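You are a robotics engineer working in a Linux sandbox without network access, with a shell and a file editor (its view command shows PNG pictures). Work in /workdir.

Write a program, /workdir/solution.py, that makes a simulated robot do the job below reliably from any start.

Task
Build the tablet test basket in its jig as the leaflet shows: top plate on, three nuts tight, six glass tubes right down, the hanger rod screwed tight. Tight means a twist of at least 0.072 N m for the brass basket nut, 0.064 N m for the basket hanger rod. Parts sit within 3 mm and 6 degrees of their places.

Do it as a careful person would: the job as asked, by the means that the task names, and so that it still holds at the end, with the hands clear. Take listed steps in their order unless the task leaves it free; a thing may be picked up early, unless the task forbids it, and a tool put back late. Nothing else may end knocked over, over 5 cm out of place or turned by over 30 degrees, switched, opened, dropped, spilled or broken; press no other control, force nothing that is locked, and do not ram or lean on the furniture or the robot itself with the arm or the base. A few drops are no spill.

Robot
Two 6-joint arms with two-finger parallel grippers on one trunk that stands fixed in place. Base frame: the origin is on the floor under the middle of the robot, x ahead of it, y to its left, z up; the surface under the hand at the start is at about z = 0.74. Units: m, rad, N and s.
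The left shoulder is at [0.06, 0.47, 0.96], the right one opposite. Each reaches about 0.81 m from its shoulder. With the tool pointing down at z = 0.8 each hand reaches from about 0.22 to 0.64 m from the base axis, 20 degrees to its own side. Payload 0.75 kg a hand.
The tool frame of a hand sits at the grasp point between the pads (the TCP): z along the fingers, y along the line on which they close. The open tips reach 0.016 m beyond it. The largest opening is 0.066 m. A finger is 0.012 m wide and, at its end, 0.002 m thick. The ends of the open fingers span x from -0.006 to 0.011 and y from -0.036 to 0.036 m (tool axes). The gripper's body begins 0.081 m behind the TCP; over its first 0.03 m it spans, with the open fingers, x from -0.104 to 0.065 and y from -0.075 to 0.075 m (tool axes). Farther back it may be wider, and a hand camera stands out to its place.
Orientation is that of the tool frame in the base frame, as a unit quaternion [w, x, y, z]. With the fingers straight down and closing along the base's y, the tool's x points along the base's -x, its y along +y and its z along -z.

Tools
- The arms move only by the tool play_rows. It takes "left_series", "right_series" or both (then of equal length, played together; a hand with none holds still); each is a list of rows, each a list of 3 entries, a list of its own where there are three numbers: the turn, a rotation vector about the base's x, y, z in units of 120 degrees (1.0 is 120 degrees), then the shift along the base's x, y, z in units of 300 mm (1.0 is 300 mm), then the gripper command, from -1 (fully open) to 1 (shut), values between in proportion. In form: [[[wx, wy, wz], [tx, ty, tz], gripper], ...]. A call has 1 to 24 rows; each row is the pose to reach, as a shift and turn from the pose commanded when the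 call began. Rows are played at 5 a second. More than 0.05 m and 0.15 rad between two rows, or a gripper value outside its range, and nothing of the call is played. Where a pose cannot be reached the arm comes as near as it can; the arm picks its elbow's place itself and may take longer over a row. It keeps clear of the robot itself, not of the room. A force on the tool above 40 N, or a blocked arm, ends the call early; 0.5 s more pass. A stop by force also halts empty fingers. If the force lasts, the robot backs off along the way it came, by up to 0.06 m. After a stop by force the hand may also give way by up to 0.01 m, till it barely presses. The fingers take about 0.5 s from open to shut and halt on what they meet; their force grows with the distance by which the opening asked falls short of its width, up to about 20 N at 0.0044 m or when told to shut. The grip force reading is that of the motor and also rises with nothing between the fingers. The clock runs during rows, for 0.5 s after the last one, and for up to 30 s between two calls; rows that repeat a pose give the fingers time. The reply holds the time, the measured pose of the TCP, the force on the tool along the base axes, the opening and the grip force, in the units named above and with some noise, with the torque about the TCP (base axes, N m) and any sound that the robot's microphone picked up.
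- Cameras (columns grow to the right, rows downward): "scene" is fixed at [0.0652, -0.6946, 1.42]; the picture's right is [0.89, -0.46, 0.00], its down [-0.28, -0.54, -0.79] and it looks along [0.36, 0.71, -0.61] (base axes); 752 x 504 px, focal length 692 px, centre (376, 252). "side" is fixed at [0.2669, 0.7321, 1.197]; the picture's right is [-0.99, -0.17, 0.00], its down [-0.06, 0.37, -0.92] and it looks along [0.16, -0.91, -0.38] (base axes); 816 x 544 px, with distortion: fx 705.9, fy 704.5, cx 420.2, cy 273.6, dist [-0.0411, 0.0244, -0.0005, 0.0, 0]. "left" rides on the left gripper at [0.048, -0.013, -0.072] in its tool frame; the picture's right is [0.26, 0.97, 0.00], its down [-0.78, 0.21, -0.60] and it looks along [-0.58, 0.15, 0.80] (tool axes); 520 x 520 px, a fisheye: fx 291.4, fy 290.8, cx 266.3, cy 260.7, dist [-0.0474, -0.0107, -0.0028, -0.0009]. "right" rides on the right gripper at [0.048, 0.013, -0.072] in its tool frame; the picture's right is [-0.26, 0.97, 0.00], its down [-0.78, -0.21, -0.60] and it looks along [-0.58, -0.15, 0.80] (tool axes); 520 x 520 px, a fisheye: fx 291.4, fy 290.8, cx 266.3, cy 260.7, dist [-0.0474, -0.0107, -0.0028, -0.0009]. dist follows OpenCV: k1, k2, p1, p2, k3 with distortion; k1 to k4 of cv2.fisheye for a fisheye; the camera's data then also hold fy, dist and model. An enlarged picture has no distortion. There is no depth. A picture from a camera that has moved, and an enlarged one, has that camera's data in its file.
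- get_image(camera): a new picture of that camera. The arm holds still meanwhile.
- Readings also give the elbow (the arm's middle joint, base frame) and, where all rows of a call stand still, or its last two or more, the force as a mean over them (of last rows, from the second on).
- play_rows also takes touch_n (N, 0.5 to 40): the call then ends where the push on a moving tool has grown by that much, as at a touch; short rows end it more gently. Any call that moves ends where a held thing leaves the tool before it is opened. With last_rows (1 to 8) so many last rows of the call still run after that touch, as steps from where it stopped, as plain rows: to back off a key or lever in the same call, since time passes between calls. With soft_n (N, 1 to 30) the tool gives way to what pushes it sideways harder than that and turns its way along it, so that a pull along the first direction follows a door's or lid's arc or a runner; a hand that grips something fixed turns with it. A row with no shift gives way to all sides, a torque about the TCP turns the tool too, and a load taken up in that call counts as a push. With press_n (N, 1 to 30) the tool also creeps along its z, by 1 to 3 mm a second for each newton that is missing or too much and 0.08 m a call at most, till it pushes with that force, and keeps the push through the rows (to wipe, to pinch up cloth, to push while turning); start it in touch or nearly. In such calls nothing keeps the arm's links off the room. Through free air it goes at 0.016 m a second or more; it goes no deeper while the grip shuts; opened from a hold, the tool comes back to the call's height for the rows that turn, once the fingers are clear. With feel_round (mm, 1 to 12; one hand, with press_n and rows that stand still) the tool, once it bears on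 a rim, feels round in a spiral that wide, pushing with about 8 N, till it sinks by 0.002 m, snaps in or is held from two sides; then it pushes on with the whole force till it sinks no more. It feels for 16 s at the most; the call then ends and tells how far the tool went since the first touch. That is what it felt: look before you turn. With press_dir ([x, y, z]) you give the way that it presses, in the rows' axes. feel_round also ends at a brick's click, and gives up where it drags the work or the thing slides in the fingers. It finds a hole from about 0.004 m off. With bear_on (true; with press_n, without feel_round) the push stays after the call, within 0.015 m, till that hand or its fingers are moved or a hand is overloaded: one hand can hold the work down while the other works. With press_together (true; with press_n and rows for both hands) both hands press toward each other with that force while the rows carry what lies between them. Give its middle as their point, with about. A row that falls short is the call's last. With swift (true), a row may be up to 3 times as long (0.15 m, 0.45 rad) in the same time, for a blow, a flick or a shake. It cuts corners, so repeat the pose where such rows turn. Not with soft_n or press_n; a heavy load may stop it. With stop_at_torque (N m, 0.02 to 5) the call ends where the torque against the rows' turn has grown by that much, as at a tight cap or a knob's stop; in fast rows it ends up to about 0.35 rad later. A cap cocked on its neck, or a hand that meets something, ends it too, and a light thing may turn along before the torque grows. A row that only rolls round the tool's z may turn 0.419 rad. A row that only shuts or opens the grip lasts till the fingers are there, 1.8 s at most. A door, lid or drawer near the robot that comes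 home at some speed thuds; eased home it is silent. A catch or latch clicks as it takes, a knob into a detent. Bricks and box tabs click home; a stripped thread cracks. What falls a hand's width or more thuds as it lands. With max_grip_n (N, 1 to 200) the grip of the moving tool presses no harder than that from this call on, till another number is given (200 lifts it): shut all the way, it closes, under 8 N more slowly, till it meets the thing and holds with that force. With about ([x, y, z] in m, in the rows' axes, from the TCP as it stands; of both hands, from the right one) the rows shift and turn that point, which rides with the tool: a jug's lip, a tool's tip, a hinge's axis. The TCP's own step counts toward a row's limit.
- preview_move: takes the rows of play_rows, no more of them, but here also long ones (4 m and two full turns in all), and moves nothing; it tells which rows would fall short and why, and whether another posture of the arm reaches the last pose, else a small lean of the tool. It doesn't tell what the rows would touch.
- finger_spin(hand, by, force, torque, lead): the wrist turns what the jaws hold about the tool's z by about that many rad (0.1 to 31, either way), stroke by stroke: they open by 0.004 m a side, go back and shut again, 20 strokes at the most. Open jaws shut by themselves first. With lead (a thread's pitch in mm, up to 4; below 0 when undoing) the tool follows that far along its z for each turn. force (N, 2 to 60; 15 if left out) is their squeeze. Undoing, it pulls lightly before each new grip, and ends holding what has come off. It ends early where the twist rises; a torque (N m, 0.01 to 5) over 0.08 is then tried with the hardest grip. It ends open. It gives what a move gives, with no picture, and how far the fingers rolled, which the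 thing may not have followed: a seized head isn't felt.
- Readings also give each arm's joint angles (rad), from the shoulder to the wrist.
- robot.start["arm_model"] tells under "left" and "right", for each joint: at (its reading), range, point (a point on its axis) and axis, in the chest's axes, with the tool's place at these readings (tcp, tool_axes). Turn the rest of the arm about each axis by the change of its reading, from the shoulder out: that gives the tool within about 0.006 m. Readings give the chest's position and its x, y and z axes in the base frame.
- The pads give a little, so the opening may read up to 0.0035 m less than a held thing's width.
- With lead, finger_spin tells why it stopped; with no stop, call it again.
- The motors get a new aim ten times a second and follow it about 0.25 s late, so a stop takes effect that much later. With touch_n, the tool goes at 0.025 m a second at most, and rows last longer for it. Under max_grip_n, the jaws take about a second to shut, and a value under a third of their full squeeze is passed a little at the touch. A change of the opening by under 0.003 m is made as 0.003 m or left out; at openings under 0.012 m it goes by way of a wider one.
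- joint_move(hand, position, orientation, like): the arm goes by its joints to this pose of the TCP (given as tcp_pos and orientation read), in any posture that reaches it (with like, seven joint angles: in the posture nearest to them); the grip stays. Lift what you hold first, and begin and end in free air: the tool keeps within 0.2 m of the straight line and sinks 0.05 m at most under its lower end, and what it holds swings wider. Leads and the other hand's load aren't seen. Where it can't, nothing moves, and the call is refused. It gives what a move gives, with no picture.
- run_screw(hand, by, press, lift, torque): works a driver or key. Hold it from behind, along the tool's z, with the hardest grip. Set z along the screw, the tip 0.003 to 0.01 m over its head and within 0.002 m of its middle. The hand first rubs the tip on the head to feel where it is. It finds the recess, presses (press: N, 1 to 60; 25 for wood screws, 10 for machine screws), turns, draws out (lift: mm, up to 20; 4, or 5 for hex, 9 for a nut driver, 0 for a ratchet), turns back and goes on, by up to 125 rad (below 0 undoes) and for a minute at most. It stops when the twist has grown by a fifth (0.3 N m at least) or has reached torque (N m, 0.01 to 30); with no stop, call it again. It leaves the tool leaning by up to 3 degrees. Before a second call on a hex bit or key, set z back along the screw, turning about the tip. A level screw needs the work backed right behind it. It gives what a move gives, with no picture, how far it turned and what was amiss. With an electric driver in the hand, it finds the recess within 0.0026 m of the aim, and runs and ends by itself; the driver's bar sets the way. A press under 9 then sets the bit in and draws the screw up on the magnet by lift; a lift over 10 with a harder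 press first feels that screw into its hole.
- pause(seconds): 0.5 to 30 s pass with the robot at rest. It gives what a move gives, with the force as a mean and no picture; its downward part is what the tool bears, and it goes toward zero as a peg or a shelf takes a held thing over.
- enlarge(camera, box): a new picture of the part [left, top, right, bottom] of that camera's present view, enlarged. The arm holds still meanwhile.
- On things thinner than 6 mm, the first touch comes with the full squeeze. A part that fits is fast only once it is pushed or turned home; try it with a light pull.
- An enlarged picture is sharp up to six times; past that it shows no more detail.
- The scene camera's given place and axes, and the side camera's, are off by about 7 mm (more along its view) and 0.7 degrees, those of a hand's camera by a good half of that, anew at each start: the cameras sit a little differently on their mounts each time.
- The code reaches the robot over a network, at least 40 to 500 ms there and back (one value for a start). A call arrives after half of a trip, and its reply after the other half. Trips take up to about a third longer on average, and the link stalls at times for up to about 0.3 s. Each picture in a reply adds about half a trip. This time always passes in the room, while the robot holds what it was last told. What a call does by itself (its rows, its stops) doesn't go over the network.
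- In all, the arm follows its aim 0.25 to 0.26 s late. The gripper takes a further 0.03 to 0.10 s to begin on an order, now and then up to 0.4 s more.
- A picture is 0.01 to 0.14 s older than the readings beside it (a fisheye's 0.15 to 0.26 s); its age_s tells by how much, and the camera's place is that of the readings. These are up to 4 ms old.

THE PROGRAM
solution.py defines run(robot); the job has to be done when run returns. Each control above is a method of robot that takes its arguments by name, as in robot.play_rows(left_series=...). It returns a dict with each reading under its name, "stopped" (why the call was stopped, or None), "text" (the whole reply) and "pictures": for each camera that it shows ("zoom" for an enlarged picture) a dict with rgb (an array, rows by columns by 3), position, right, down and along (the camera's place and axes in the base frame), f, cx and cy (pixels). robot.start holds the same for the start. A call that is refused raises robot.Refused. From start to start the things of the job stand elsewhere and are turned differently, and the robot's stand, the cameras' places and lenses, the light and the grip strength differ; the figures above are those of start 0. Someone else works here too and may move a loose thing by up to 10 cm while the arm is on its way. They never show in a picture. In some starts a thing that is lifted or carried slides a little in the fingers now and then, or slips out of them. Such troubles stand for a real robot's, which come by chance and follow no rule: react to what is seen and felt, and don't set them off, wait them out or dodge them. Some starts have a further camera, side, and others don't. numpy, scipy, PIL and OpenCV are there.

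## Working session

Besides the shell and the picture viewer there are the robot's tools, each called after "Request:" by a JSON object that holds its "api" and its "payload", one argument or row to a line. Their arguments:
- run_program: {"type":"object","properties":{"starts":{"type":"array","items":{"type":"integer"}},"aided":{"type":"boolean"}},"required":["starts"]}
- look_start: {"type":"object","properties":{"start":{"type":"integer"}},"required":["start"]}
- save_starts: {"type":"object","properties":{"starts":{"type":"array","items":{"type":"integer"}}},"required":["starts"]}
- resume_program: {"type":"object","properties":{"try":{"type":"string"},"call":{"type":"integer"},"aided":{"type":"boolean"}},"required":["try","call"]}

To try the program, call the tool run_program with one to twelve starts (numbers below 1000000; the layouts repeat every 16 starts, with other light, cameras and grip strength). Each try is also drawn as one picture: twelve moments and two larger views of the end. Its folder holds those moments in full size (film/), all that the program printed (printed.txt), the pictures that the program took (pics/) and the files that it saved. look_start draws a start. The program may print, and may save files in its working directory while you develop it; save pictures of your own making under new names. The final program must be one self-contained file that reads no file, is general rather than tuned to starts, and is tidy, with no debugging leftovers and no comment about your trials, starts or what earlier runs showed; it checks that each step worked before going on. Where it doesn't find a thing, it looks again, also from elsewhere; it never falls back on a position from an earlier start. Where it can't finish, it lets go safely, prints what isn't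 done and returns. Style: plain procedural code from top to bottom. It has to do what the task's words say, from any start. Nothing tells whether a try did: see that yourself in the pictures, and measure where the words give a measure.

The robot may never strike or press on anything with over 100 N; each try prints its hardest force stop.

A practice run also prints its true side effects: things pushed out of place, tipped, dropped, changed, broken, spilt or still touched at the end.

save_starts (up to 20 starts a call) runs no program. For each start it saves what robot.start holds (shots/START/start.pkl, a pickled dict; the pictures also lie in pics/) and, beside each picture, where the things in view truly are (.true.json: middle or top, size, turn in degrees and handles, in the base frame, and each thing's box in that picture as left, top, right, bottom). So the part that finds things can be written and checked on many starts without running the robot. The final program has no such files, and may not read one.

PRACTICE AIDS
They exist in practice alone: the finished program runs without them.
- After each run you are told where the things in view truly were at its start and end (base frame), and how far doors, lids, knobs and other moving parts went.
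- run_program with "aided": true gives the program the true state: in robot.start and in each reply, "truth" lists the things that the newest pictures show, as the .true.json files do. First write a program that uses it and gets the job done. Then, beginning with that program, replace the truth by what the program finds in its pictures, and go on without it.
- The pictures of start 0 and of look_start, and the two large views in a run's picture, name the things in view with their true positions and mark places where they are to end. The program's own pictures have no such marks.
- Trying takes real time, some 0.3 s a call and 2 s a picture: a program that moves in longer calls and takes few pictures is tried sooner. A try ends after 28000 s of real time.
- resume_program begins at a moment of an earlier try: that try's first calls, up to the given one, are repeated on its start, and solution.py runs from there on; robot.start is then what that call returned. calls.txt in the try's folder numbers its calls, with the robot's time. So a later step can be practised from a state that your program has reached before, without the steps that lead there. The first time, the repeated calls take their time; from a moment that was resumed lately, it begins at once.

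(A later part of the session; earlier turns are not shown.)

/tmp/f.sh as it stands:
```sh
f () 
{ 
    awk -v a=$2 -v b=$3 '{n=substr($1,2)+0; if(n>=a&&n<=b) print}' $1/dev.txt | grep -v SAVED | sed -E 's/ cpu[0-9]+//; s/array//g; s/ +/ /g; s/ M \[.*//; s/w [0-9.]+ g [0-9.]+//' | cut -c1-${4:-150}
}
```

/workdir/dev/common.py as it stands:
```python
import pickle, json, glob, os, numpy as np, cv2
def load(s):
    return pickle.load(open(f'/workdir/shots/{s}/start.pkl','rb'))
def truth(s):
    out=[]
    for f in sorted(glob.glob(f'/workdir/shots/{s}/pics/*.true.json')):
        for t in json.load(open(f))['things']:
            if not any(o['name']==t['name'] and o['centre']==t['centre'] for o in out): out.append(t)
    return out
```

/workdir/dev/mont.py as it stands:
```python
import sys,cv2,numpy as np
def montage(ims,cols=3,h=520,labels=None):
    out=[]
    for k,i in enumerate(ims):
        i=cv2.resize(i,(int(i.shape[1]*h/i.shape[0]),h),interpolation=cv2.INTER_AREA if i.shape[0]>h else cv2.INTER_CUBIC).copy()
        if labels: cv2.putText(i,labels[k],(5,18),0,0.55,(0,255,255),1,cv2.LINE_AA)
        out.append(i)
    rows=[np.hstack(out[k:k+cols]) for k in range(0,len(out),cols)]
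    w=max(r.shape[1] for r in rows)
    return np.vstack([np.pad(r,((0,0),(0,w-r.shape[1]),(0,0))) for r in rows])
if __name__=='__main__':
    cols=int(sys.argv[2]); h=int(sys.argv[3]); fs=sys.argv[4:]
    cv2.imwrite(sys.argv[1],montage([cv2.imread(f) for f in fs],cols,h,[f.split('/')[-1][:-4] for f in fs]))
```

Request:
{"api": "run_program", "payload": {
  "starts": [0,1,2,4,9,10,14],
  "aided": true
}}

```text
start 0: the program ran to its end; ended at 472 s after 342 calls; force stops 0; side effects: none; picture: runs/022_start0/film.png
truly, at the start (base frame, m): basket top plate middle [0.372, 0.099, 0.752], turned -99.0 degrees; glass basket tube middle [0.297, -0.075, 0.779], turned -32.0 degrees; glass basket tube middle [0.328, -0.172, 0.779], turned 83.0 degrees; glass basket tube middle [0.548, -0.341, 0.779], turned 119.0 degrees; glass basket tube middle [0.419, -0.103, 0.779], turned -3.0 degrees; glass basket tube middle [0.565, -0.235, 0.752], turned -91.0 degrees; glass basket tube middle [0.482, -0.277, 0.787], turned -90.0 degrees; brass basket nut middle [0.605, 0.151, 0.746], turned 25.0 degrees; brass basket nut middle [0.59, 0.212, 0.746], turned 140.0 degrees; brass basket nut middle [0.586, 0.076, 0.746], turned 34.0 degrees; basket hanger rod middle [0.544, 0.142, 0.79], turned 98.0 degrees; tube draining board middle [0.452, -0.225, 0.751], turned -90.0 degrees; basket frame middle [0.492, -0.02, 0.788], turned -90.0 degrees; hanger stand middle [0.544, 0.142, 0.753], turned -82.0 degrees
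truly, at the end (base frame, m): basket top plate middle [0.492, -0.02, 0.83], turned -90.0 degrees; glass basket tube middle [0.297, -0.075, 0.779], turned -32.0 degrees; glass basket tube middle [0.328, -0.172, 0.779], turned 83.0 degrees; glass basket tube middle [0.548, -0.341, 0.779], turned 119.0 degrees; glass basket tube middle [0.419, -0.103, 0.779], turned -3.0 degrees; glass basket tube middle [0.516, -0.006, 0.798], turned 100.0 degrees; glass basket tube middle [0.482, -0.277, 0.787], turned -90.0 degrees; brass basket nut middle [0.605, 0.151, 0.746], turned 25.0 degrees; brass basket nut middle [0.59, 0.212, 0.746], turned 140.0 degrees; brass basket nut middle [0.586, 0.076, 0.746], turned 34.0 degrees; basket hanger rod middle [0.492, -0.02, 0.886], turned 81.0 degrees; yellow hose plug middle [0.304, 0.451, 0.747], turned 180.0 degrees; white hose plug middle [0.342, 0.477, 0.747], turned 180.0 degrees; blue hose plug middle [0.38, 0.473, 0.747], turned 180.0 degrees; red hose plug middle [0.418, 0.455, 0.747], turned 180.0 degrees; tube draining board middle [0.452, -0.225, 0.751], turned -90.0 degrees

start 1: the program ran to its end; ended at 391 s after 228 calls; force stops 0; side effects: none; picture: runs/022_start1/film.png
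truly, at the start (base frame, m): basket top plate middle [0.34, 0.335, 0.752], turned -119.0 degrees; glass basket tube middle [0.389, 0.038, 0.761], turned 162.0 degrees; glass basket tube middle [0.379, -0.08, 0.787], turned -104.0 degrees; glass basket tube middle [0.288, -0.067, 0.779], turned 163.0 degrees; glass basket tube middle [0.345, 0.108, 0.779], turned -164.0 degrees; glass basket tube middle [0.421, -0.081, 0.787], turned -32.0 degrees; glass basket tube middle [0.425, -0.145, 0.787], turned -104.0 degrees; brass basket nut middle [0.369, 0.505, 0.746], turned 93.0 degrees; brass basket nut middle [0.43, 0.333, 0.746], turned 9.0 degrees; brass basket nut middle [0.448, 0.298, 0.746], turned 77.0 degrees; basket hanger rod middle [0.571, 0.336, 0.79], turned 124.0 degrees; tube draining board middle [0.408, -0.087, 0.751], turned -104.0 degrees; basket frame middle [0.442, 0.13, 0.788], turned -90.0 degrees; basket leaflet middle [0.698, 0.03, 0.873], turned -97.0 degrees; hanger stand middle [0.571, 0.336, 0.753], turned -56.0 degrees; red hose plug middle [0.368, 0.605, 0.747], turned 180.0 degrees
truly, at the end (base frame, m): basket top plate middle [0.442, 0.13, 0.83], turned -88.0 degrees; glass basket tube middle [0.443, 0.101, 0.798], turned -129.0 degrees; glass basket tube middle [0.379, -0.08, 0.787], turned -104.0 degrees; glass basket tube middle [0.288, -0.067, 0.779], turned 163.0 degrees; glass basket tube middle [0.345, 0.108, 0.779], turned -164.0 degrees; glass basket tube middle [0.421, -0.081, 0.787], turned -32.0 degrees; glass basket tube middle [0.425, -0.145, 0.787], turned -104.0 degrees; brass basket nut middle [0.369, 0.505, 0.746], turned 93.0 degrees; brass basket nut middle [0.43, 0.333, 0.746], turned 9.0 degrees; brass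 basket nut middle [0.448, 0.298, 0.746], turned 77.0 degrees; basket hanger rod middle [0.442, 0.13, 0.882], turned 102.0 degrees; yellow hose plug middle [0.254, 0.601, 0.747], turned 180.0 degrees; red hose plug middle [0.368, 0.605, 0.747], turned 180.0 degrees; blue hose plug middle [0.33, 0.623, 0.747], turned 180.0 degrees; white hose plug middle [0.292, 0.627, 0.747], turned 180.0 degrees; hanger stand middle [0.571, 0.336, 0.753], turned -56.0 degrees

start 2: the program ran to its end; ended at 439 s after 257 calls; force stops 0; side effects: none; picture: runs/022_start2/film.png
truly, at the start (base frame, m): basket top plate middle [0.342, 0.293, 0.752], turned -59.0 degrees; glass basket tube middle [0.301, 0.018, 0.779], turned 158.0 degrees; glass basket tube middle [0.33, -0.102, 0.787], turned -90.0 degrees; glass basket tube middle [0.288, -0.218, 0.752], turned 90.0 degrees; glass basket tube middle [0.343, 0.069, 0.779], turned -59.0 degrees; glass basket tube middle [0.39, -0.102, 0.787], turned -90.0 degrees; glass basket tube middle [0.468, -0.139, 0.779], turned -24.0 degrees; brass basket nut middle [0.395, 0.44, 0.746], turned -48.0 degrees; brass basket nut middle [0.44, 0.251, 0.746], turned 72.0 degrees; brass basket nut middle [0.539, 0.2, 0.746], turned 54.0 degrees; basket hanger rod middle [0.532, 0.306, 0.79], turned 70.0 degrees; tube draining board middle [0.36, -0.102, 0.751], turned -90.0 degrees; basket frame middle [0.442, 0.13, 0.788], turned -90.0 degrees; hanger stand middle [0.532, 0.306, 0.753], turned -110.0 degrees; basket leaflet middle [0.701, 0.199, 0.873], turned -96.0 degrees; red hose plug middle [0.368, 0.605, 0.747], turned 180.0 degrees
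truly, at the end (base frame, m): basket top plate middle [0.442, 0.13, 0.83], turned -88.0 degrees; glass basket tube middle [0.442, 0.101, 0.798], turned 100.0 degrees; glass basket tube middle [0.33, -0.102, 0.787], turned -90.0 degrees; glass basket tube middle [0.417, 0.115, 0.798], turned -59.0 degrees; glass basket tube middle [0.343, 0.069, 0.779], turned -59.0 degrees; glass basket tube middle [0.39, -0.102, 0.787], turned -90.0 degrees; glass basket tube middle [0.468, -0.139, 0.779], turned -24.0 degrees; brass basket nut middle [0.395, 0.44, 0.746], turned -48.0 degrees; brass basket nut middle [0.44, 0.251, 0.746], turned 72.0 degrees; brass basket nut middle [0.539, 0.2, 0.746], turned 54.0 degrees; basket hanger rod middle [0.442, 0.13, 0.882], turned 67.0 degrees; yellow hose plug middle [0.254, 0.601, 0.747], turned 180.0 degrees; red hose plug middle [0.368, 0.605, 0.747], turned 180.0 degrees; blue hose plug middle [0.33, 0.623, 0.747], turned 180.0 degrees; white hose plug middle [0.292, 0.627, 0.747], turned 180.0 degrees; hanger stand middle [0.531, 0.306, 0.753], turned -110.0 degrees

start 4: the program ran to its end; ended at 401 s after 228 calls; force stops 0; side effects: none; picture: runs/022_start4/film.png
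truly, at the start (base frame, m): basket top plate middle [0.363, 0.247, 0.752], turned -103.0 degrees; glass basket tube middle [0.269, 0.062, 0.779], turned -41.0 degrees; glass basket tube middle [0.332, -0.126, 0.787], turned -106.0 degrees; glass basket tube middle [0.297, -0.173, 0.787], turned 42.0 degrees; glass basket tube middle [0.491, -0.007, 0.779], turned -133.0 degrees; glass basket tube middle [0.467, -0.152, 0.752], turned 74.0 degrees; glass basket tube middle [0.376, -0.192, 0.787], turned -106.0 degrees; brass basket nut middle [0.479, 0.348, 0.746], turned 77.0 degrees; brass basket nut middle [0.571, 0.321, 0.746], turned -50.0 degrees; brass basket nut middle [0.494, 0.187, 0.746], turned -110.0 degrees; basket hanger rod middle [0.49, 0.241, 0.79], turned 88.0 degrees; tube draining board middle [0.361, -0.134, 0.751], turned -106.0 degrees; basket frame middle [0.442, 0.08, 0.788], turned -90.0 degrees; hanger stand middle [0.49, 0.241, 0.753], turned -92.0 degrees; basket leaflet middle [0.673, -0.023, 0.873], turned -97.0 degrees; red hose plug middle [0.368, 0.555, 0.747], turned 180.0 degrees
truly, at the end (base frame, m): basket top plate middle [0.442, 0.08, 0.83], turned -88.0 degrees; glass basket tube middle [0.269, 0.062, 0.779], turned -41.0 degrees; glass basket tube middle [0.332, -0.126, 0.787], turned -106.0 degrees; glass basket tube middle [0.297, -0.173, 0.787], turned 42.0 degrees; glass basket tube middle [0.491, -0.007, 0.779], turned -133.0 degrees; glass basket tube middle [0.442, 0.051, 0.798], turned -79.0 degrees; glass basket tube middle [0.376, -0.192, 0.787], turned -106.0 degrees; brass basket nut middle [0.479, 0.348, 0.746], turned 77.0 degrees; brass basket nut middle [0.571, 0.321, 0.746], turned -50.0 degrees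; brass basket nut middle [0.494, 0.187, 0.746], turned -110.0 degrees; basket hanger rod middle [0.442, 0.08, 0.882], turned 63.0 degrees; yellow hose plug middle [0.254, 0.551, 0.747], turned 180.0 degrees; red hose plug middle [0.368, 0.555, 0.747], turned 180.0 degrees; blue hose plug middle [0.33, 0.573, 0.747], turned 180.0 degrees; white hose plug middle [0.292, 0.577, 0.747], turned 180.0 degrees; hanger stand middle [0.491, 0.24, 0.753], turned -92.0 degrees

start 9: the program ran to its end; ended at 583 s after 243 calls; force stops 0; side effects: none; picture: runs/022_start9/film.png
truly, at the start (base frame, m): basket top plate middle [0.351, 0.133, 0.752], turned -136.0 degrees; glass basket tube middle [0.493, -0.178, 0.787], turned -1.0 degrees; glass basket tube middle [0.476, -0.216, 0.787], turned -93.0 degrees; glass basket tube middle [0.371, -0.205, 0.779], turned 48.0 degrees; glass basket tube middle [0.485, -0.113, 0.757], turned 87.0 degrees; glass basket tube middle [0.555, -0.227, 0.787], turned 144.0 degrees; glass basket tube middle [0.533, -0.271, 0.787], turned -93.0 degrees; brass basket nut middle [0.48, 0.331, 0.746], turned 111.0 degrees; brass basket nut middle [0.61, 0.14, 0.746], turned 87.0 degrees; brass basket nut middle [0.593, 0.095, 0.746], turned -17.0 degrees; basket hanger rod middle [0.589, 0.244, 0.79], turned 83.0 degrees; basket frame middle [0.492, 0.03, 0.788], turned -90.0 degrees; tube draining board middle [0.506, -0.218, 0.751], turned -93.0 degrees; hanger stand middle [0.589, 0.244, 0.753], turned -97.0 degrees
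truly, at the end (base frame, m): basket top plate middle [0.492, 0.03, 0.83], turned -91.0 degrees; glass basket tube middle [0.493, -0.178, 0.787], turned -1.0 degrees; glass basket tube middle [0.476, -0.216, 0.787], turned -93.0 degrees; glass basket tube middle [0.371, -0.205, 0.779], turned 48.0 degrees; glass basket tube middle [0.516, 0.015, 0.798], turned -118.0 degrees; glass basket tube middle [0.555, -0.227, 0.787], turned 144.0 degrees; glass basket tube middle [0.533, -0.271, 0.787], turned -93.0 degrees; brass basket nut middle [0.48, 0.331, 0.746], turned 111.0 degrees; brass basket nut middle [0.61, 0.14, 0.746], turned 87.0 degrees; brass basket nut middle [0.593, 0.095, 0.746], turned -17.0 degrees; basket hanger rod middle [0.492, 0.03, 0.882], turned 53.0 degrees; yellow hose plug middle [0.304, 0.501, 0.747], turned 180.0 degrees; white hose plug middle [0.342, 0.527, 0.747], turned 180.0 degrees; blue hose plug middle [0.38, 0.523, 0.747], turned 180.0 degrees; red hose plug middle [0.418, 0.505, 0.747], turned 180.0 degrees; tube draining board middle [0.506, -0.218, 0.751], turned -93.0 degrees

start 10: the program ran to its end; ended at 457 s after 249 calls; force stops 0; side effects: none; picture: runs/022_start10/film.png
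truly, at the start (base frame, m): basket top plate middle [0.379, 0.348, 0.752], turned 85.0 degrees; glass basket tube middle [0.299, 0.038, 0.779], turned 110.0 degrees; glass basket tube middle [0.436, -0.062, 0.787], turned -85.0 degrees; glass basket tube middle [0.447, -0.203, 0.779], turned -131.0 degrees; glass basket tube middle [0.531, 0.076, 0.753], turned -180.0 degrees; glass basket tube middle [0.496, -0.056, 0.787], turned -85.0 degrees; glass basket tube middle [0.46, -0.139, 0.787], turned 19.0 degrees; brass basket nut middle [0.507, 0.458, 0.746], turned -59.0 degrees; brass basket nut middle [0.436, 0.251, 0.746], turned 58.0 degrees; brass basket nut middle [0.544, 0.226, 0.746], turned -59.0 degrees; basket hanger rod middle [0.525, 0.336, 0.79], turned 94.0 degrees; basket frame middle [0.442, 0.13, 0.788], turned -90.0 degrees; tube draining board middle [0.466, -0.059, 0.751], turned -85.0 degrees; hanger stand middle [0.525, 0.336, 0.753], turned -86.0 degrees; basket leaflet middle [0.689, 0.255, 0.873], turned -93.0 degrees
truly, at the end (base frame, m): basket top plate middle [0.442, 0.13, 0.83], turned 31.0 degrees; glass basket tube middle [0.299, 0.038, 0.779], turned 110.0 degrees; glass basket tube middle [0.436, -0.062, 0.787], turned -85.0 degrees; glass basket tube middle [0.447, -0.203, 0.779], turned -131.0 degrees; glass basket tube middle [0.289, 0.142, 0.779], turned -172.0 degrees; glass basket tube middle [0.496, -0.056, 0.787], turned -85.0 degrees; glass basket tube middle [0.46, -0.139, 0.787], turned 19.0 degrees; brass basket nut middle [0.507, 0.458, 0.746], turned -59.0 degrees; brass basket nut middle [0.436, 0.251, 0.746], turned 58.0 degrees; brass basket nut middle [0.544, 0.226, 0.746], turned -59.0 degrees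; basket hanger rod middle [0.442, 0.13, 0.882], turned 79.0 degrees; yellow hose plug middle [0.254, 0.601, 0.747], turned -180.0 degrees; red hose plug middle [0.368, 0.605, 0.747], turned -180.0 degrees; blue hose plug middle [0.33, 0.623, 0.747], turned -180.0 degrees; white hose plug middle [0.292, 0.627, 0.747], turned -180.0 degrees; hanger stand middle [0.525, 0.336, 0.753], turned -86.0 degrees

start 14: the program ran to its end; ended at 494 s after 240 calls; force stops 0; side effects: none; picture: runs/022_start14/film.png
truly, at the start (base frame, m): basket top plate middle [0.357, 0.27, 0.752], turned -138.0 degrees; glass basket tube middle [0.341, -0.115, 0.787], turned -60.0 degrees; glass basket tube middle [0.388, -0.158, 0.787], turned 49.0 degrees; glass basket tube middle [0.325, -0.243, 0.752], turned -60.0 degrees; glass basket tube middle [0.537, -0.037, 0.779], turned 119.0 degrees; glass basket tube middle [0.439, -0.112, 0.787], turned 94.0 degrees; glass basket tube middle [0.645, -0.167, 0.779], turned 26.0 degrees; brass basket nut middle [0.483, 0.392, 0.746], turned -32.0 degrees; brass basket nut middle [0.465, 0.235, 0.746], turned -81.0 degrees; brass basket nut middle [0.398, 0.146, 0.746], turned -75.0 degrees; basket hanger rod middle [0.57, 0.29, 0.79], turned 103.0 degrees; tube draining board middle [0.393, -0.145, 0.751], turned -60.0 degrees; basket frame middle [0.492, 0.08, 0.788], turned -90.0 degrees; hanger stand middle [0.57, 0.29, 0.753], turned -77.0 degrees; red hose plug middle [0.418, 0.555, 0.747], turned -180.0 degrees; blue hose plug middle [0.38, 0.573, 0.747], turned -180.0 degrees
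truly, at the end (base frame, m): basket top plate middle [0.492, 0.081, 0.83], turned -90.0 degrees; glass basket tube middle [0.341, -0.115, 0.787], turned -60.0 degrees; glass basket tube middle [0.388, -0.158, 0.787], turned 49.0 degrees; glass basket tube middle [0.492, 0.052, 0.798], turned -120.0 degrees; glass basket tube middle [0.537, -0.037, 0.779], turned 119.0 degrees; glass basket tube middle [0.439, -0.112, 0.787], turned 94.0 degrees; glass basket tube middle [0.645, -0.167, 0.779], turned 26.0 degrees; brass basket nut middle [0.483, 0.392, 0.746], turned -32.0 degrees; brass basket nut middle [0.465, 0.235, 0.746], turned -81.0 degrees; brass basket nut middle [0.398, 0.146, 0.746], turned -75.0 degrees; basket hanger rod middle [0.492, 0.081, 0.882], turned 85.0 degrees; yellow hose plug middle [0.304, 0.551, 0.747], turned -180.0 degrees; white hose plug middle [0.342, 0.577, 0.747], turned -180.0 degrees; blue hose plug middle [0.38, 0.573, 0.747], turned -180.0 degrees; red hose plug middle [0.418, 0.555, 0.747], turned -180.0 degrees; tube draining board middle [0.393, -0.145, 0.751], turned -60.0 degrees
```

```bash
cd /workdir; python3 dev/sm.py 022_start{0,1,2,4,9,10,14}; cd runs; . /tmp/f.sh; grep -n "PLAN rod" 022_start0/dev.txt | head -3
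```

```text
== 022_start0
100@110 survey True 11
100@110 plate R final t20 c1.0 eT
117@154 tube R lay t90 c11.2
133@191 tube L relay t-60 c9.8
148@231 tube R final t36 c3.9 eT
177@277 nut L slide t10 c1.4 FAIL
241@350 survey True 9
241@350 rod L final t28 c1.1 eT
262@381 STROKES   right ,    -44 , 290 , 160     !play_rows right hand out of reach, approached as far as the arm can: row 9 (row 9: joint !play_rows right hand out of reach, approached as far as the arm can: row 2 (row 2: jointREGRIP! False
276@406 STROKES   right ,    -44 , 290 , 160     !play_rows right hand out of reach, approached as far as the arm can: row 1 (row 1: joint !play_rows right hand out of reach, approached as far as the arm can: row 6 (row 6: joint False
287@415 STROKES   right ,    -44 , 290 , 160     !play_rows right hand out of reach, approached as far as the arm can: row 1 (row 1: joint !play_rows right hand out of reach, approached as far as the arm can: row 2 (row 2: jointREGRIP! False
299@426 STROKES   right ,    -44 , 290 , 160     !play_rows right hand out of reach, approached as far as the arm can: row 1 (row 1: joint !play_rows right hand out of reach, approached as far as the arm can: row 2 (row 2: jointREGRIP! False
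314@438 STROKES   right ,    -44 , 290 , 160     !play_rows right hand out of reach, approached as far as the arm can: row 1 (row 1: joint !play_rows right hand out of reach, approached as far as the arm can: row 2 (row 2: jointREGRIP! False
325@447 STROKES   right ,    -44 , 290 , 160     !play_rows right hand out of reach, approached as far as the arm can: row 1 (row 1: joint !play_rows right hand out of reach, approached as far as the arm can: row 7 (row 7: joint False
342@472 END
== 022_start1
100@115 survey True 11
100@115 plate L final t0 c0.1 eT
116@157 tube L lay t-80 c9.5
130@189 tube L relay t52 c8.1
146@229 tube L final t0 c1.7 eT
173@268 rod L final t0 c0.0 eT
194@297 STROKES   left ,      0 , 460 , 190    ........SS True
228@391 END
== 022_start2
105@118 survey True 11
105@118 plate L final t0 c0.0 eT
120@156 tube R lay t-80 c13.9
136@197 PLAN tube NONE
136@197 tube L final t0 c1.7 eT
160@241 tube L relay t72 c11.6 fetch replan w 36.7
163@250 tube L relay t72 c11.2
178@279 tube L final t10 c2.2 eT
203@318 rod L final t0 c0.0 eT
223@342 STROKES   left ,      0 , 450 , 180    ........SS True
257@439 END
== 022_start4
100@118 survey True 11
100@118 plate L final t0 c0.0 eT
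117@160 tube R lay t90 c11.3
132@196 tube L relay t72 c9.1
148@240 tube L final t10 c2.1 eT
175@281 rod L final t10 c0.1 eT
194@306 STROKES   left ,      0 , 450 , 180    ........SS True
228@401 END
== 022_start9
100@160 survey True 11
100@160 plate L final t20 c0.7 eT
118@211 tube R lay t-80 c10.8
133@256 tube L relay t52 c9.6
148@301 tube L final t28 c3.6 eT
172@345 rod L final t20 c0.6 eT
191@377 STROKES   left ,     44 , 380 , 250    ................SS True
243@582 END
== 022_start10
100@134 survey True 11
100@134 tube L lay t-90 c11.4 notseen fetch lost w 37.0 FAIL
160@234 survey True 11
160@234 tube L relay t81 c13.1
176@295 plate L final t0 c0.0 eT
195@329 rod L final t0 c0.0 eT
215@357 STROKES   left ,      0 , 450 , 180    ........SS True
249@457 END
== 022_start14
100@127 survey True 11
100@127 plate L final t10 c0.3 eT
115@168 tube R lay t-90 c11.4
131@207 tube L relay t-60 c9.8
147@248 tube R final t36 c3.8 eT
172@292 rod L final t10 c0.4 eT
193@325 STROKES   left ,     36 , 390 , 240    ..............SS True
240@494 END
70:[241 350s cpu55] PLAN rod left final tilt 28 cost 1.1 from [544. 180. 790.] to [492. -16. 836.] grip 78
```

```bash
cd /workdir/runs; . /tmp/f.sh; f 022_start0 241 277 260; echo; f 022_start10 100 176 200; echo; f 022_start2 120 137 200
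```

```text
[241 350s] survey True tube(551,-336) nut(585,81) nut(603,157) rod(544,180) tube(297,-73) nut(587,217) tube(420,-99) tube(483,-273) tube(329,-169)
[241 350s] truth [('rod', [0.545, 0.175, 0.79], 98.0, 0, {})]
[241 350s] PLAN rod left final tilt 28 cost 1.1 from [544. 180. 790.] to [492. -16. 836.] grip 78
[244 362s] find_again [-0.74 0.25 -0.23 0.04 -0.02 0. ] ['0.65']
[246 365s] settle True [-1.28 0.14 0.08]
[247 366s] fetch held  F [-0.1 -0.5 -0.2]
[249 368s] held True [-0.04 0.29 -0.93 0.46 0.62 -0. ] ['0.81', '0.81']
[252 373s] held True [ 0.03 -0.16 0.07 -0.13 -0.04 -0. ] ['0.86', '0.86']
[252 373s] seat (([-0.61, -0.28, -0.24, 0.17, -0.37, 0.25]), 'part', ([-1.25, -0.03, 12.14, -0.24, 0.42, -0.28])) ['0.56']
[253 374s] lower 9.2 left [-0.77 0.93 5.69 0.12 0.17 0.07]  F [-1.3 1.9 -1.8]
[255 376s] settle True [ 0.59 -0.63 -0.29]
[256 378s] lower 2.2 left [ 1.04 0.24 4.71 -0.11 -0.15 0.37]  F [ 0.2 -0.5 -0.2]
[258 378s] held True [-1.04 0.09 -0.06 0.12 0.7 0. ] ['0.89', '0.89']
[258 378s] seat (([-0.94, -1.02, -0.35, 0.55, -0.38, 0.04]), 'part', ([ 0.34, 1.09, 4.74, -0.37, 0.56, 0.58])) ['0.45']
[258 378s] enter True [([0.491, -0.02, 0.886], 81.0, 0)]
[262 381s] inspect [ 0.27 0.9 -0.12 -0.56 0.4 0. ] ['0.45', '0.70', '0.38'] [([0.492, -0.02, 0.886], 81.0, 0)]
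[262 381s] move_one True
[262 381s] STROKES ('right', ([-44., 290., 160.]))
[266 399s] ! play_rows right hand out of reach, approached as far as the arm can: row 9 (row 9: joint 6 at its end (1 is at the shoulder); short by 0.005 m and 0.052 rad) / right joints allow a turn about the tool's z of: [6.109, 0.0]
[271 403s] ! play_rows right hand out of reach, approached as far as the arm can: row 2 (row 2: joint 6 at its end (1 is at the shoulder); short by 0.009 m and 0.209 rad) / right joints allow a turn about the tool's z of: [6.109, 0.0]
[272 404s] regrip False h 4.2 [-0.05 2.79 0.42] w 29.9 F [-0.1 0.1 -0.9] Mz 0.00 roll -0.02 
[276 406s] inspect [ 0. 0.73 5.21 -0.33 0.18 -0. ] ['0.42', '0.17', '0.34'] [([0.492, -0.02, 0.886], 81.0, 0)]
[276 406s] screw_down False [([0.492, -0.02, 0.886], 81.0, 0)]
[276 406s] STROKES ('right', ([-44., 290., 160.]))

[100 134s] survey True nut(440,255) tube(455,-200) rod(529,340) nut(510,463) nut(547,231) tube(305,41) tube(467,-135) plate(383,351) tube(443,-58) tube(503,-53) tube(536,80,lying)
[100 134s] PLAN tube left lay tilt -90 cost 11.4 from [536. 80. 752.] to [276. 111. 752.] grip 68
[103 167s] find_again None ['0.01']
[103 167s] fetch lost  F [ 5. -3.7 -1.1]
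[103 167s] free_hand None w 37.0
[105 170s] move_one False
[160 234s] survey True nut(510,462) nut(548,231) nut(441,255) rod(529,340) tube(455,-200) tube(305,41) plate(383,351) tube(467,-135) tube(443,-58) tube(503,-53) tube(557,117,lying)
[160 234s] PLAN tube left relay tilt 81 cost 13.1 from [557. 117. 753.] to [295. 145. 740.] grip 68
[163 267s] find_again [-0.76 0.79 -1.04 0.16 -0.04 -1.18] ['0.78']
[165 271s] settle True [1.06 0.32 1.09]
[166 272s] fetch held  F [ 2.2 -1.7 -0.3]
[168 274s] held True [ 0.03 1.32 -0.29 0.78 0.06 -0. ] ['0.81', '0.73']
[172 288s] held True [-0.66 -0.01 0.12 0.08 0.21 -0. ] ['0.49', '0.49']
[176 295s] left [293.99 144.95 777.25] [([0.289, 0.142, 0.779], -172.0, 0)]
[176 295s] move_one True
[176 295s] PLAN plate left final tilt 0 cost 0.0 from [383. 351. 752.] to [447. 134. 818.] grip 10

[120 156s] inspect [ 0.73 -0.79 -0.42 -0.28 0.02 -0.04] ['0.55', '0.73', '0.29'] [([0.443, 0.129, 0.83], -90.0, 0)]
[120 156s] move_one True
[120 156s] PLAN tube right lay tilt -80 cost 13.9 from [ 293. -216. 752.] to [261. 194. 752.] grip 53
[124 174s] find_again [-0.06 0.1 -0.09 0.6 -0.25 -0. ] ['0.83']
[126 177s] settle True [-0.96 0.16 0.71]
[127 178s] fetch held  F [ 1.8 2. -0.3]
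[129 180s] held True [ 0.19 -0.8 -0.2 -0.93 0.58 0. ] ['0.92', '0.92']
[132 191s] held True [ 0.12 0.09 0.06 0.06 -0.04 0. ] ['0.88', '0.88']
[136 197s] left [281.06 162.61 750.9 ] [([0.283, 0.164, 0.753], -151.0, 90)]
[136 197s] move_one True
[136 197s] PLAN tube NONE
[136 197s] PLAN tube left final tilt 0 cost 1.7 from [305. 20. 779.] to [446. 103. 759.] grip 68
```

```bash
cd /workdir/runs; . /tmp/f.sh; for s in 1 4 9 14; do grep -E "turn|inspect|seat|enter" 022_start$s/dev.txt | tail -60 | awk '/PLAN rod/{p=1} {print}' | sed -E 's/ cpu[0-9]+//; s/array//g; s/ +/ /g' | grep -vE "turn \(np.float64\([0-9.]+\), False" | tail -7 | cut -c1-200; echo; done; f 022_start1 194 228 170
```

```text
[185 289s] seat (([-0.51, 0.42, -0.34, -0.39, -0.08, -0.02]), 'part', ([-0.25, -0.09, 13.66, 0.45, 0.35, -0.14])) ['0.54']
[190 294s] seat (([-0.97, -0.2 , -0.81, -0.02, -0.47, -0.04]), 'part', ([-0.56, 0.27, 4.69, -0.43, 1.17, -0.03])) ['0.54']
[190 294s] enter True [([0.441, 0.131, 0.886], 95.0, 0)]
[194 297s] inspect [-0.24 0.38 0.56 -0.13 0.65 -0. ] ['0.59', '0.66', '0.53'] [([0.441, 0.131, 0.886], 95.0, 0)]
[220 378s] turn (np.float64(0.1), True) h -1.5 [0.51 0.82 1. ] w 20.5 F [-0.7 0.6 -0.1] Mz -0.04 roll 0.04 [([0.442, 0.13, 0.882], 100.0, 0)]
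[223 382s] turn (np.float64(0.2), True) h -1.5 [0.45 0.09 0.57] w 20.2 F [-1.4 1. -0.2] Mz 0.02 roll -0.02 [([0.442, 0.13, 0.882], 102.0, 0)]
[227 385s] inspect [ 0.18 -0.03 -0.9 -0.03 0.28 0. ] ['0.49', '0.53', '0.47'] [([0.442, 0.13, 0.882], 102.0, 0)]

[186 299s] seat (([ 0.33, -0.73, -1.6 , 0.06, 0.29, -0.07]), 'part', ([-0.91, -0.94, 14.41, 0.12, 0.03, 0.21])) ['0.45']
[190 302s] seat (([-0.63, -1.21, 0.2 , 0.28, -0.2 , 0.02]), 'part', ([ 1.49, -0.21, 2.39, -0.09, 0.52, -0.15])) ['0.37']
[190 302s] enter True [([0.441, 0.08, 0.886], 57.0, 0)]
[194 306s] inspect [ 0.77 0.35 -0.43 -0.11 0.13 0. ] ['0.37', '0.63', '0.61'] [([0.441, 0.08, 0.886], 57.0, 0)]
[220 389s] turn (np.float64(0.07), True) h -1.5 [0.83 0.31 0.68] w 20.3 F [ 0.5 -0.7 -0.6] Mz -0.05 roll 0.05 [([0.442, 0.08, 0.882], 65.0, 0)]
[223 393s] turn (np.float64(0.22), True) h -1.5 [ 0.82 -0.03 0.78] w 20.2 F [ 0.6 -0.5 0.2] Mz -0.02 roll 0.02 [([0.442, 0.08, 0.882], 63.0, 0)]
[227 396s] inspect [0.16 0.08 0.25 0.01 0.26 0. ] ['0.38', '0.50', '0.42'] [([0.442, 0.08, 0.882], 63.0, 0)]

[183 366s] seat (([ 0.19, -1.31, -0.65, 0.3 , 0.2 , 0.13]), 'part', ([-1.19, 2.94, 12.97, -0.18, -0.24, -0.18])) ['0.44']
[187 371s] seat (([ 0.02, -1.21, -1.03, 0.18, -0.43, 0.2 ]), 'part', ([ 1.76, -0.03, 4.98, -0.32, 0.19, 0.28])) ['0.47']
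[187 371s] enter True [([0.492, 0.029, 0.886], 54.0, 0)]
[191 377s] inspect [ 1.14 -0.22 1.1 0.25 0.66 0. ] ['0.43', '0.77', '0.73'] [([0.491, 0.03, 0.886], 54.0, 0)]
[235 565s] turn (np.float64(1.82), True) h -1.5 [ 4.03 -0.94 3.57] w 20.1 F [-4.4 2.5 0.1] Mz 0.11 roll -0.05 [([0.492, 0.029, 0.882], 53.0, 0)]
[238 573s] turn (np.float64(0.2), True) h -1.5 [-0.93 0.83 5.59] w 20.1 F [-1.2 3. -1.1] Mz -0.03 roll -0.04 [([0.492, 0.031, 0.887], 53.0, 0)]
[242 576s] inspect [ 0.67 -0.59 -0.05 -0.19 0.41 0. ] ['0.50', '0.69', '0.36'] [([0.492, 0.03, 0.882], 53.0, 0)]

[183 315s] seat (([-0.45, -0.31, -1.13, 0.04, -0.14, -0.05]), 'part', ([ 1.31, -0.45, 12.86, 0.03, -0.13, -0.01])) ['0.35']
[189 321s] seat (([ 0.13, -0.55, -1.21, 0.19, -0.03, -0.18]), 'part', ([ 0.49, 0.18, 5.56, -0.11, -0.32, 0.21])) ['0.47']
[189 321s] enter True [([0.491, 0.08, 0.887], 83.0, 0)]
[193 325s] inspect [ 0.94 -0.11 0.4 -0.42 0.25 -0. ] ['0.47', '0.64', '0.60'] [([0.492, 0.08, 0.886], 83.0, 0)]
[232 480s] turn (np.float64(1.03), True) h -1.5 [-0.18 0.94 2.69] w 20.3 F [-2.3 2.2 0.7] Mz -0.02 roll 0.05 [([0.492, 0.081, 0.882], 84.0, 0)]
[235 485s] turn (np.float64(0.08), True) h -1.5 [0.65 0.76 6.34] w 20.5 F [ 3.1 -5.4 -0.9] Mz 0.06 roll -0.01 [([0.492, 0.08, 0.886], 86.0, 1)]
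[239 488s] inspect [ 0.95 -0.38 -0.49 -0.14 0.69 0. ] ['0.49', '0.75', '0.37'] [([0.492, 0.081, 0.882], 85.0, 0)]

[194 297s] inspect [-0.24 0.38 0.56 -0.13 0.65 -0. ] ['0.59', '0.66', '0.53'] [([0.441, 0.131, 0.886], 95.0, 0)]
[194 297s] move_one True
[194 297s] STROKES ('left', ([ 0., 460., 190.]))
[200 306s] regrip True h 4.2 [ 0.23 0.69 -0.11] w 20.9 F [-3. 2.3 -0.5] Mz 0.03 roll -0.03 
[201 310s] turn (np.float64(4.7), False) h 2.2 [ 0.28 -0.2 1.26] w 20.9 F [ 6.8 -4.8 -0.2] Mz 0.02 roll -0.02 [([0.441, 0.13, 0.886], -175.0, 0)]
[202 314s] regrip True h 3.7 [-0.28 1.29 0.41] w 20.9 F [-3.3 2.6 -0.5] Mz 0.01 roll -0.01 
[203 318s] turn (np.float64(4.71), False) h 1.7 [-1.25 -0.12 1.06] w 20.9 F [ 6.5 -4.6 1. ] Mz 0.06 roll -0.06 [([0.442, 0.13, 0.885], -86.0, 0)]
[204 322s] regrip True h 3.2 [0.05 0.9 0.16] w 20.9 F [-5.3 3.6 -0.4] Mz -0.03 roll 0.03 
[205 326s] turn (np.float64(4.71), False) h 1.1 [-0.59 -0.23 1.04] w 20.9 F [ 2.8 -2.9 -1.7] Mz 0.06 roll -0.06 [([0.442, 0.13, 0.885], 5.0, 0)]
[206 331s] regrip True h 2.6 [0.31 0.41 0.15] w 20.9 F [-2.6 2.6 0. ] Mz 0.04 roll -0.04 
[207 335s] turn (np.float64(4.71), False) h 0.6 [-0.39 -0.42 1.38] w 20.9 F [ 6.4 -4.5 -0.1] Mz 0.02 roll -0.02 [([0.441, 0.129, 0.884], 94.0, 0)]
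[208 339s] regrip True h 2.1 [ 0.34 1.1 -0.59] w 20.9 F [-2.2 1.8 -0.1] Mz 0.01 roll -0.01 
[209 343s] turn (np.float64(4.71), False) h 0.1 [-0.36 -0.23 0.83] w 20.9 F [ 6.6 -6.2 0.8] Mz 0.03 roll -0.03 [([0.442, 0.13, 0.883], -176.0, 0)]
[210 347s] regrip True h 1.6 [ 0.2 -0.25 -0.31] w 20.9 F [-2.3 1.7 -0.7] Mz 0.00 roll 0.00 
[211 351s] turn (np.float64(4.71), False) h -0.4 [-0.33 -0.02 0.78] w 20.9 F [ 4.7 -3. -1.7] Mz 0.00 roll 0.00 [([0.441, 0.13, 0.883], -85.0, 0)]
[212 356s] regrip True h 1.1 [ 0.37 0.36 -0.13] w 20.9 F [-4. 3.2 0. ] Mz 0.02 roll -0.02 
[214 362s] turn (np.float64(4.71), False) h -1.0 [-0.46 -0.43 1.08] w 20.9 F [ 5.9 -4.7 -0.1] Mz 0.03 roll -0.03 [([0.441, 0.129, 0.882], 4.0, 0)]
[215 366s] regrip True h 0.5 [-0.45 0.58 0.68] w 20.9 F [-4.7 2.8 0.3] Mz 0.00 roll -0.00 
[217 372s] turn (np.float64(4.71), False) h -1.5 [ 0.27 -0.52 1.13] w 20.9 F [ 5.2 -3.4 -0.5] Mz 0.04 roll -0.04 [([0.442, 0.13, 0.882], 94.0, 0)]
[218 377s] regrip True h 0.0 [ 0.61 0.68 -0.62] w 20.9 F [ 2.8 -2.2 1.2] Mz 0.02 roll -0.02 
[219 378s] ! play_rows stopped in row 3 (left hand): the torque grew by the amount asked; the commanded pose is now the measured one
[220 378s] turn (np.float64(0.1), True) h -1.5 [0.51 0.82 1. ] w 20.5 F [-0.7 0.6 -0.1] Mz -0.04 roll 0.04 [([0.442, 0.13, 0.882], 100.0, 0)]
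[221 381s] regrip True h 0.0 [ 0.19 0.43 -1.02] w 20.9 F [ 2.8 -3. 0.6] Mz 0.00 roll 0.00 
[222 382s] ! play_rows stopped in row 3 (left hand): the torque grew by the amount asked; the commanded pose is now the measured one
[223 382s] turn (np.float64(0.2), True) h -1.5 [0.45 0.09 0.57] w 20.2 F [-1.4 1. -0.2] Mz 0.02 roll -0.02 [([0.442, 0.13, 0.882], 102.0, 0)]
[227 385s] inspect [ 0.18 -0.03 -0.9 -0.03 0.28 0. ] ['0.49', '0.53', '0.47'] [([0.442, 0.13, 0.882], 102.0, 0)]
[227 385s] screw_down True [([0.442, 0.13, 0.882], 102.0, 0)]
[228 391s] END
```

```bash
cd /workdir/dev; cat > q1.py <<'EOF'
exec(open('lib.py').read())
def show(run,a,b,hand,name):
    log,_=pickle.load(open(f'/workdir/runs/{run}/log.pkl','rb'))
    for l in log:
        if a<=l[0]<=b and l[1] in('play_rows','joint_move','enlarge'):
            r=l[3]; T=[(t['centre'],t['yaw'],t['tilt']) for t in r.get('truth',[]) if name in t['name'] and (name!='glass' or t['tilt']>10)]
            print(l[0],l[1],r.get('time'),r.get(hand+'_tcp_pos'),r.get(hand+'_wrist_force'),r.get(hand+'_torque'),r.get(hand+'_width'),bool(r.get('stopped')),T)
show('022_start9',231,240,'left','hanger rod'); print()
show('022_start14',229,237,'left','hanger rod'); print()
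show('022_start10',98,106,'left','glass')
EOF
python3 q1.py; grep -A12 "^ *23[34]" ../runs/022_start9/calls.txt | cut -c1-200 | head -5
```

```text
231 play_rows 551.5 [0.4954, 0.0414, 0.9267] [-7.0, 6.6, 0.4] [-0.07, -0.04, 0.09] 0.0201 False [([0.491, 0.029, 0.882], 145.0, 1)]
232 play_rows 552.7 [0.4953, 0.0415, 0.9267] [-7.8, 4.7, 0.8] [-0.09, -0.08, 0.1] 0.0201 False [([0.491, 0.029, 0.882], 145.0, 1)]
233 play_rows 557.5 [0.4858, 0.032, 0.9285] [0.9, -1.4, 0.5] [0.09, -0.04, 0.07] 0.0205 False [([0.491, 0.03, 0.882], 145.0, 0)]
234 play_rows 564.0 [0.4926, 0.0394, 0.9279] [3.2, -1.6, 4.5] [0.09, 0.17, -0.07] 0.0201 True [([0.492, 0.029, 0.882], 53.0, 0)]
235 joint_move 565.2 [0.4926, 0.0392, 0.928] [-4.4, 2.5, 0.1] [0.0, -0.04, 0.11] 0.0201 False [([0.492, 0.029, 0.882], 53.0, 0)]
236 play_rows 569.5 [0.4846, 0.032, 0.9266] [-0.7, 1.3, 0.3] [-0.05, -0.06, -0.04] 0.0205 False [([0.492, 0.03, 0.882], 53.0, 0)]
237 play_rows 571.4 [0.4838, 0.0352, 0.9305] [-4.0, 7.2, -1.4] [-0.1, -0.03, -0.09] 0.0201 True [([0.492, 0.031, 0.886], 53.0, 0)]
238 joint_move 572.6 [0.4839, 0.0352, 0.9311] [-1.2, 3.0, -1.1] [-0.09, 0.05, -0.03] 0.0201 False [([0.492, 0.031, 0.887], 53.0, 0)]
239 play_rows 574.1 [0.4841, 0.035, 0.9315] [0.5, -0.7, 0.2] [0.07, 0.06, 0.1] 0.03 False [([0.492, 0.03, 0.882], 53.0, 0)]
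240 play_rows 576.3 [0.4845, 0.0341, 0.9525] [3.9, -5.9, 0.6] [0.04, 0.05, 0.1] 0.03 False [([0.492, 0.03, 0.882], 53.0, 0)]

229 play_rows 468.6 [0.4948, 0.0874, 0.9272] [-9.1, 4.3, 1.7] [-0.09, -0.05, 0.1] 0.0202 False [([0.492, 0.08, 0.882], 140.0, 0)]
230 play_rows 473.5 [0.4884, 0.0774, 0.935] [1.2, -0.5, 0.3] [-0.01, 0.07, 0.01] 0.0202 False [([0.492, 0.081, 0.882], 140.0, 0)]
231 play_rows 478.9 [0.4873, 0.0846, 0.9289] [-2.5, 2.5, 0.2] [-0.17, -0.06, -0.12] 0.0203 True [([0.492, 0.081, 0.882], 85.0, 0)]
232 joint_move 479.7 [0.4868, 0.0843, 0.9289] [-2.3, 2.2, 0.7] [0.0, -0.1, -0.02] 0.0203 False [([0.492, 0.081, 0.882], 84.0, 0)]
233 play_rows 482.8 [0.4886, 0.0778, 0.9343] [-0.1, -1.0, -0.4] [-0.03, 0.03, -0.02] 0.0203 False [([0.492, 0.081, 0.882], 84.0, 0)]
234 play_rows 484.0 [0.4886, 0.0791, 0.9402] [-2.9, 4.7, 0.0] [-0.09, -0.07, -0.19] 0.0205 True [([0.491, 0.081, 0.888], 86.0, 1)]
235 joint_move 484.9 [0.4888, 0.0787, 0.9387] [3.1, -5.4, -0.9] [0.03, 0.1, 0.06] 0.0205 False [([0.492, 0.08, 0.886], 86.0, 1)]
236 play_rows 486.5 [0.489, 0.0788, 0.939] [-0.5, -0.8, -0.6] [-0.06, 0.04, -0.03] 0.0295 False [([0.492, 0.081, 0.882], 85.0, 0)]
237 play_rows 488.4 [0.4895, 0.0781, 0.9623] [-3.0, 2.9, -1.1] [-0.04, -0.04, -0.02] 0.0295 False [([0.492, 0.081, 0.882], 85.0, 0)]

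98 play_rows 134.5 [0.4465, 0.437, 1.0203] [2.6, -0.8, 0.6] [0.02, 0.17, -0.01] 0.0659 False [([0.531, 0.076, 0.753], -180.0, 90)]
99 enlarge None None None None None False [([0.531, 0.076, 0.753], -180.0, 90)]
100 enlarge None None None None None False [([0.531, 0.076, 0.753], -180.0, 90)]
101 play_rows 165.7 [0.526, 0.0531, 0.7947] [-3.9, 4.9, 1.3] [0.08, 0.13, 0.03] 0.037 False [([0.551, 0.112, 0.753], -13.0, 90)]
102 play_rows 166.8 [0.5267, 0.0524, 0.7952] [5.0, -3.7, -1.1] [0.09, 0.07, 0.02] 0.037 False [([0.551, 0.112, 0.753], -13.0, 90)]
103 enlarge None None None None None False [([0.551, 0.112, 0.753], -13.0, 90)]
104 play_rows 168.5 [0.5267, 0.0523, 0.7951] [5.0, -5.2, 0.7] [0.12, 0.06, 0.0] 0.0449 False [([0.551, 0.112, 0.753], -13.0, 90)]
105 play_rows 170.5 [0.5259, 0.0518, 0.8153] [2.6, -3.0, -0.4] [0.06, 0.0, -0.01] 0.0449 False [([0.551, 0.112, 0.753], -13.0, 90)]
106 play_rows 174.6 [0.2731, 0.1105, 1.0194] [-1.6, 2.2, -2.7] [-0.11, -0.08, 0.0] 0.0659 False [([0.551, 0.112, 0.753], -13.0, 90)]
233 557.5 s play_rows
234 564.0 s play_rows
235 565.2 s joint_move
236 569.5 s play_rows
237 571.4 s play_rows
```

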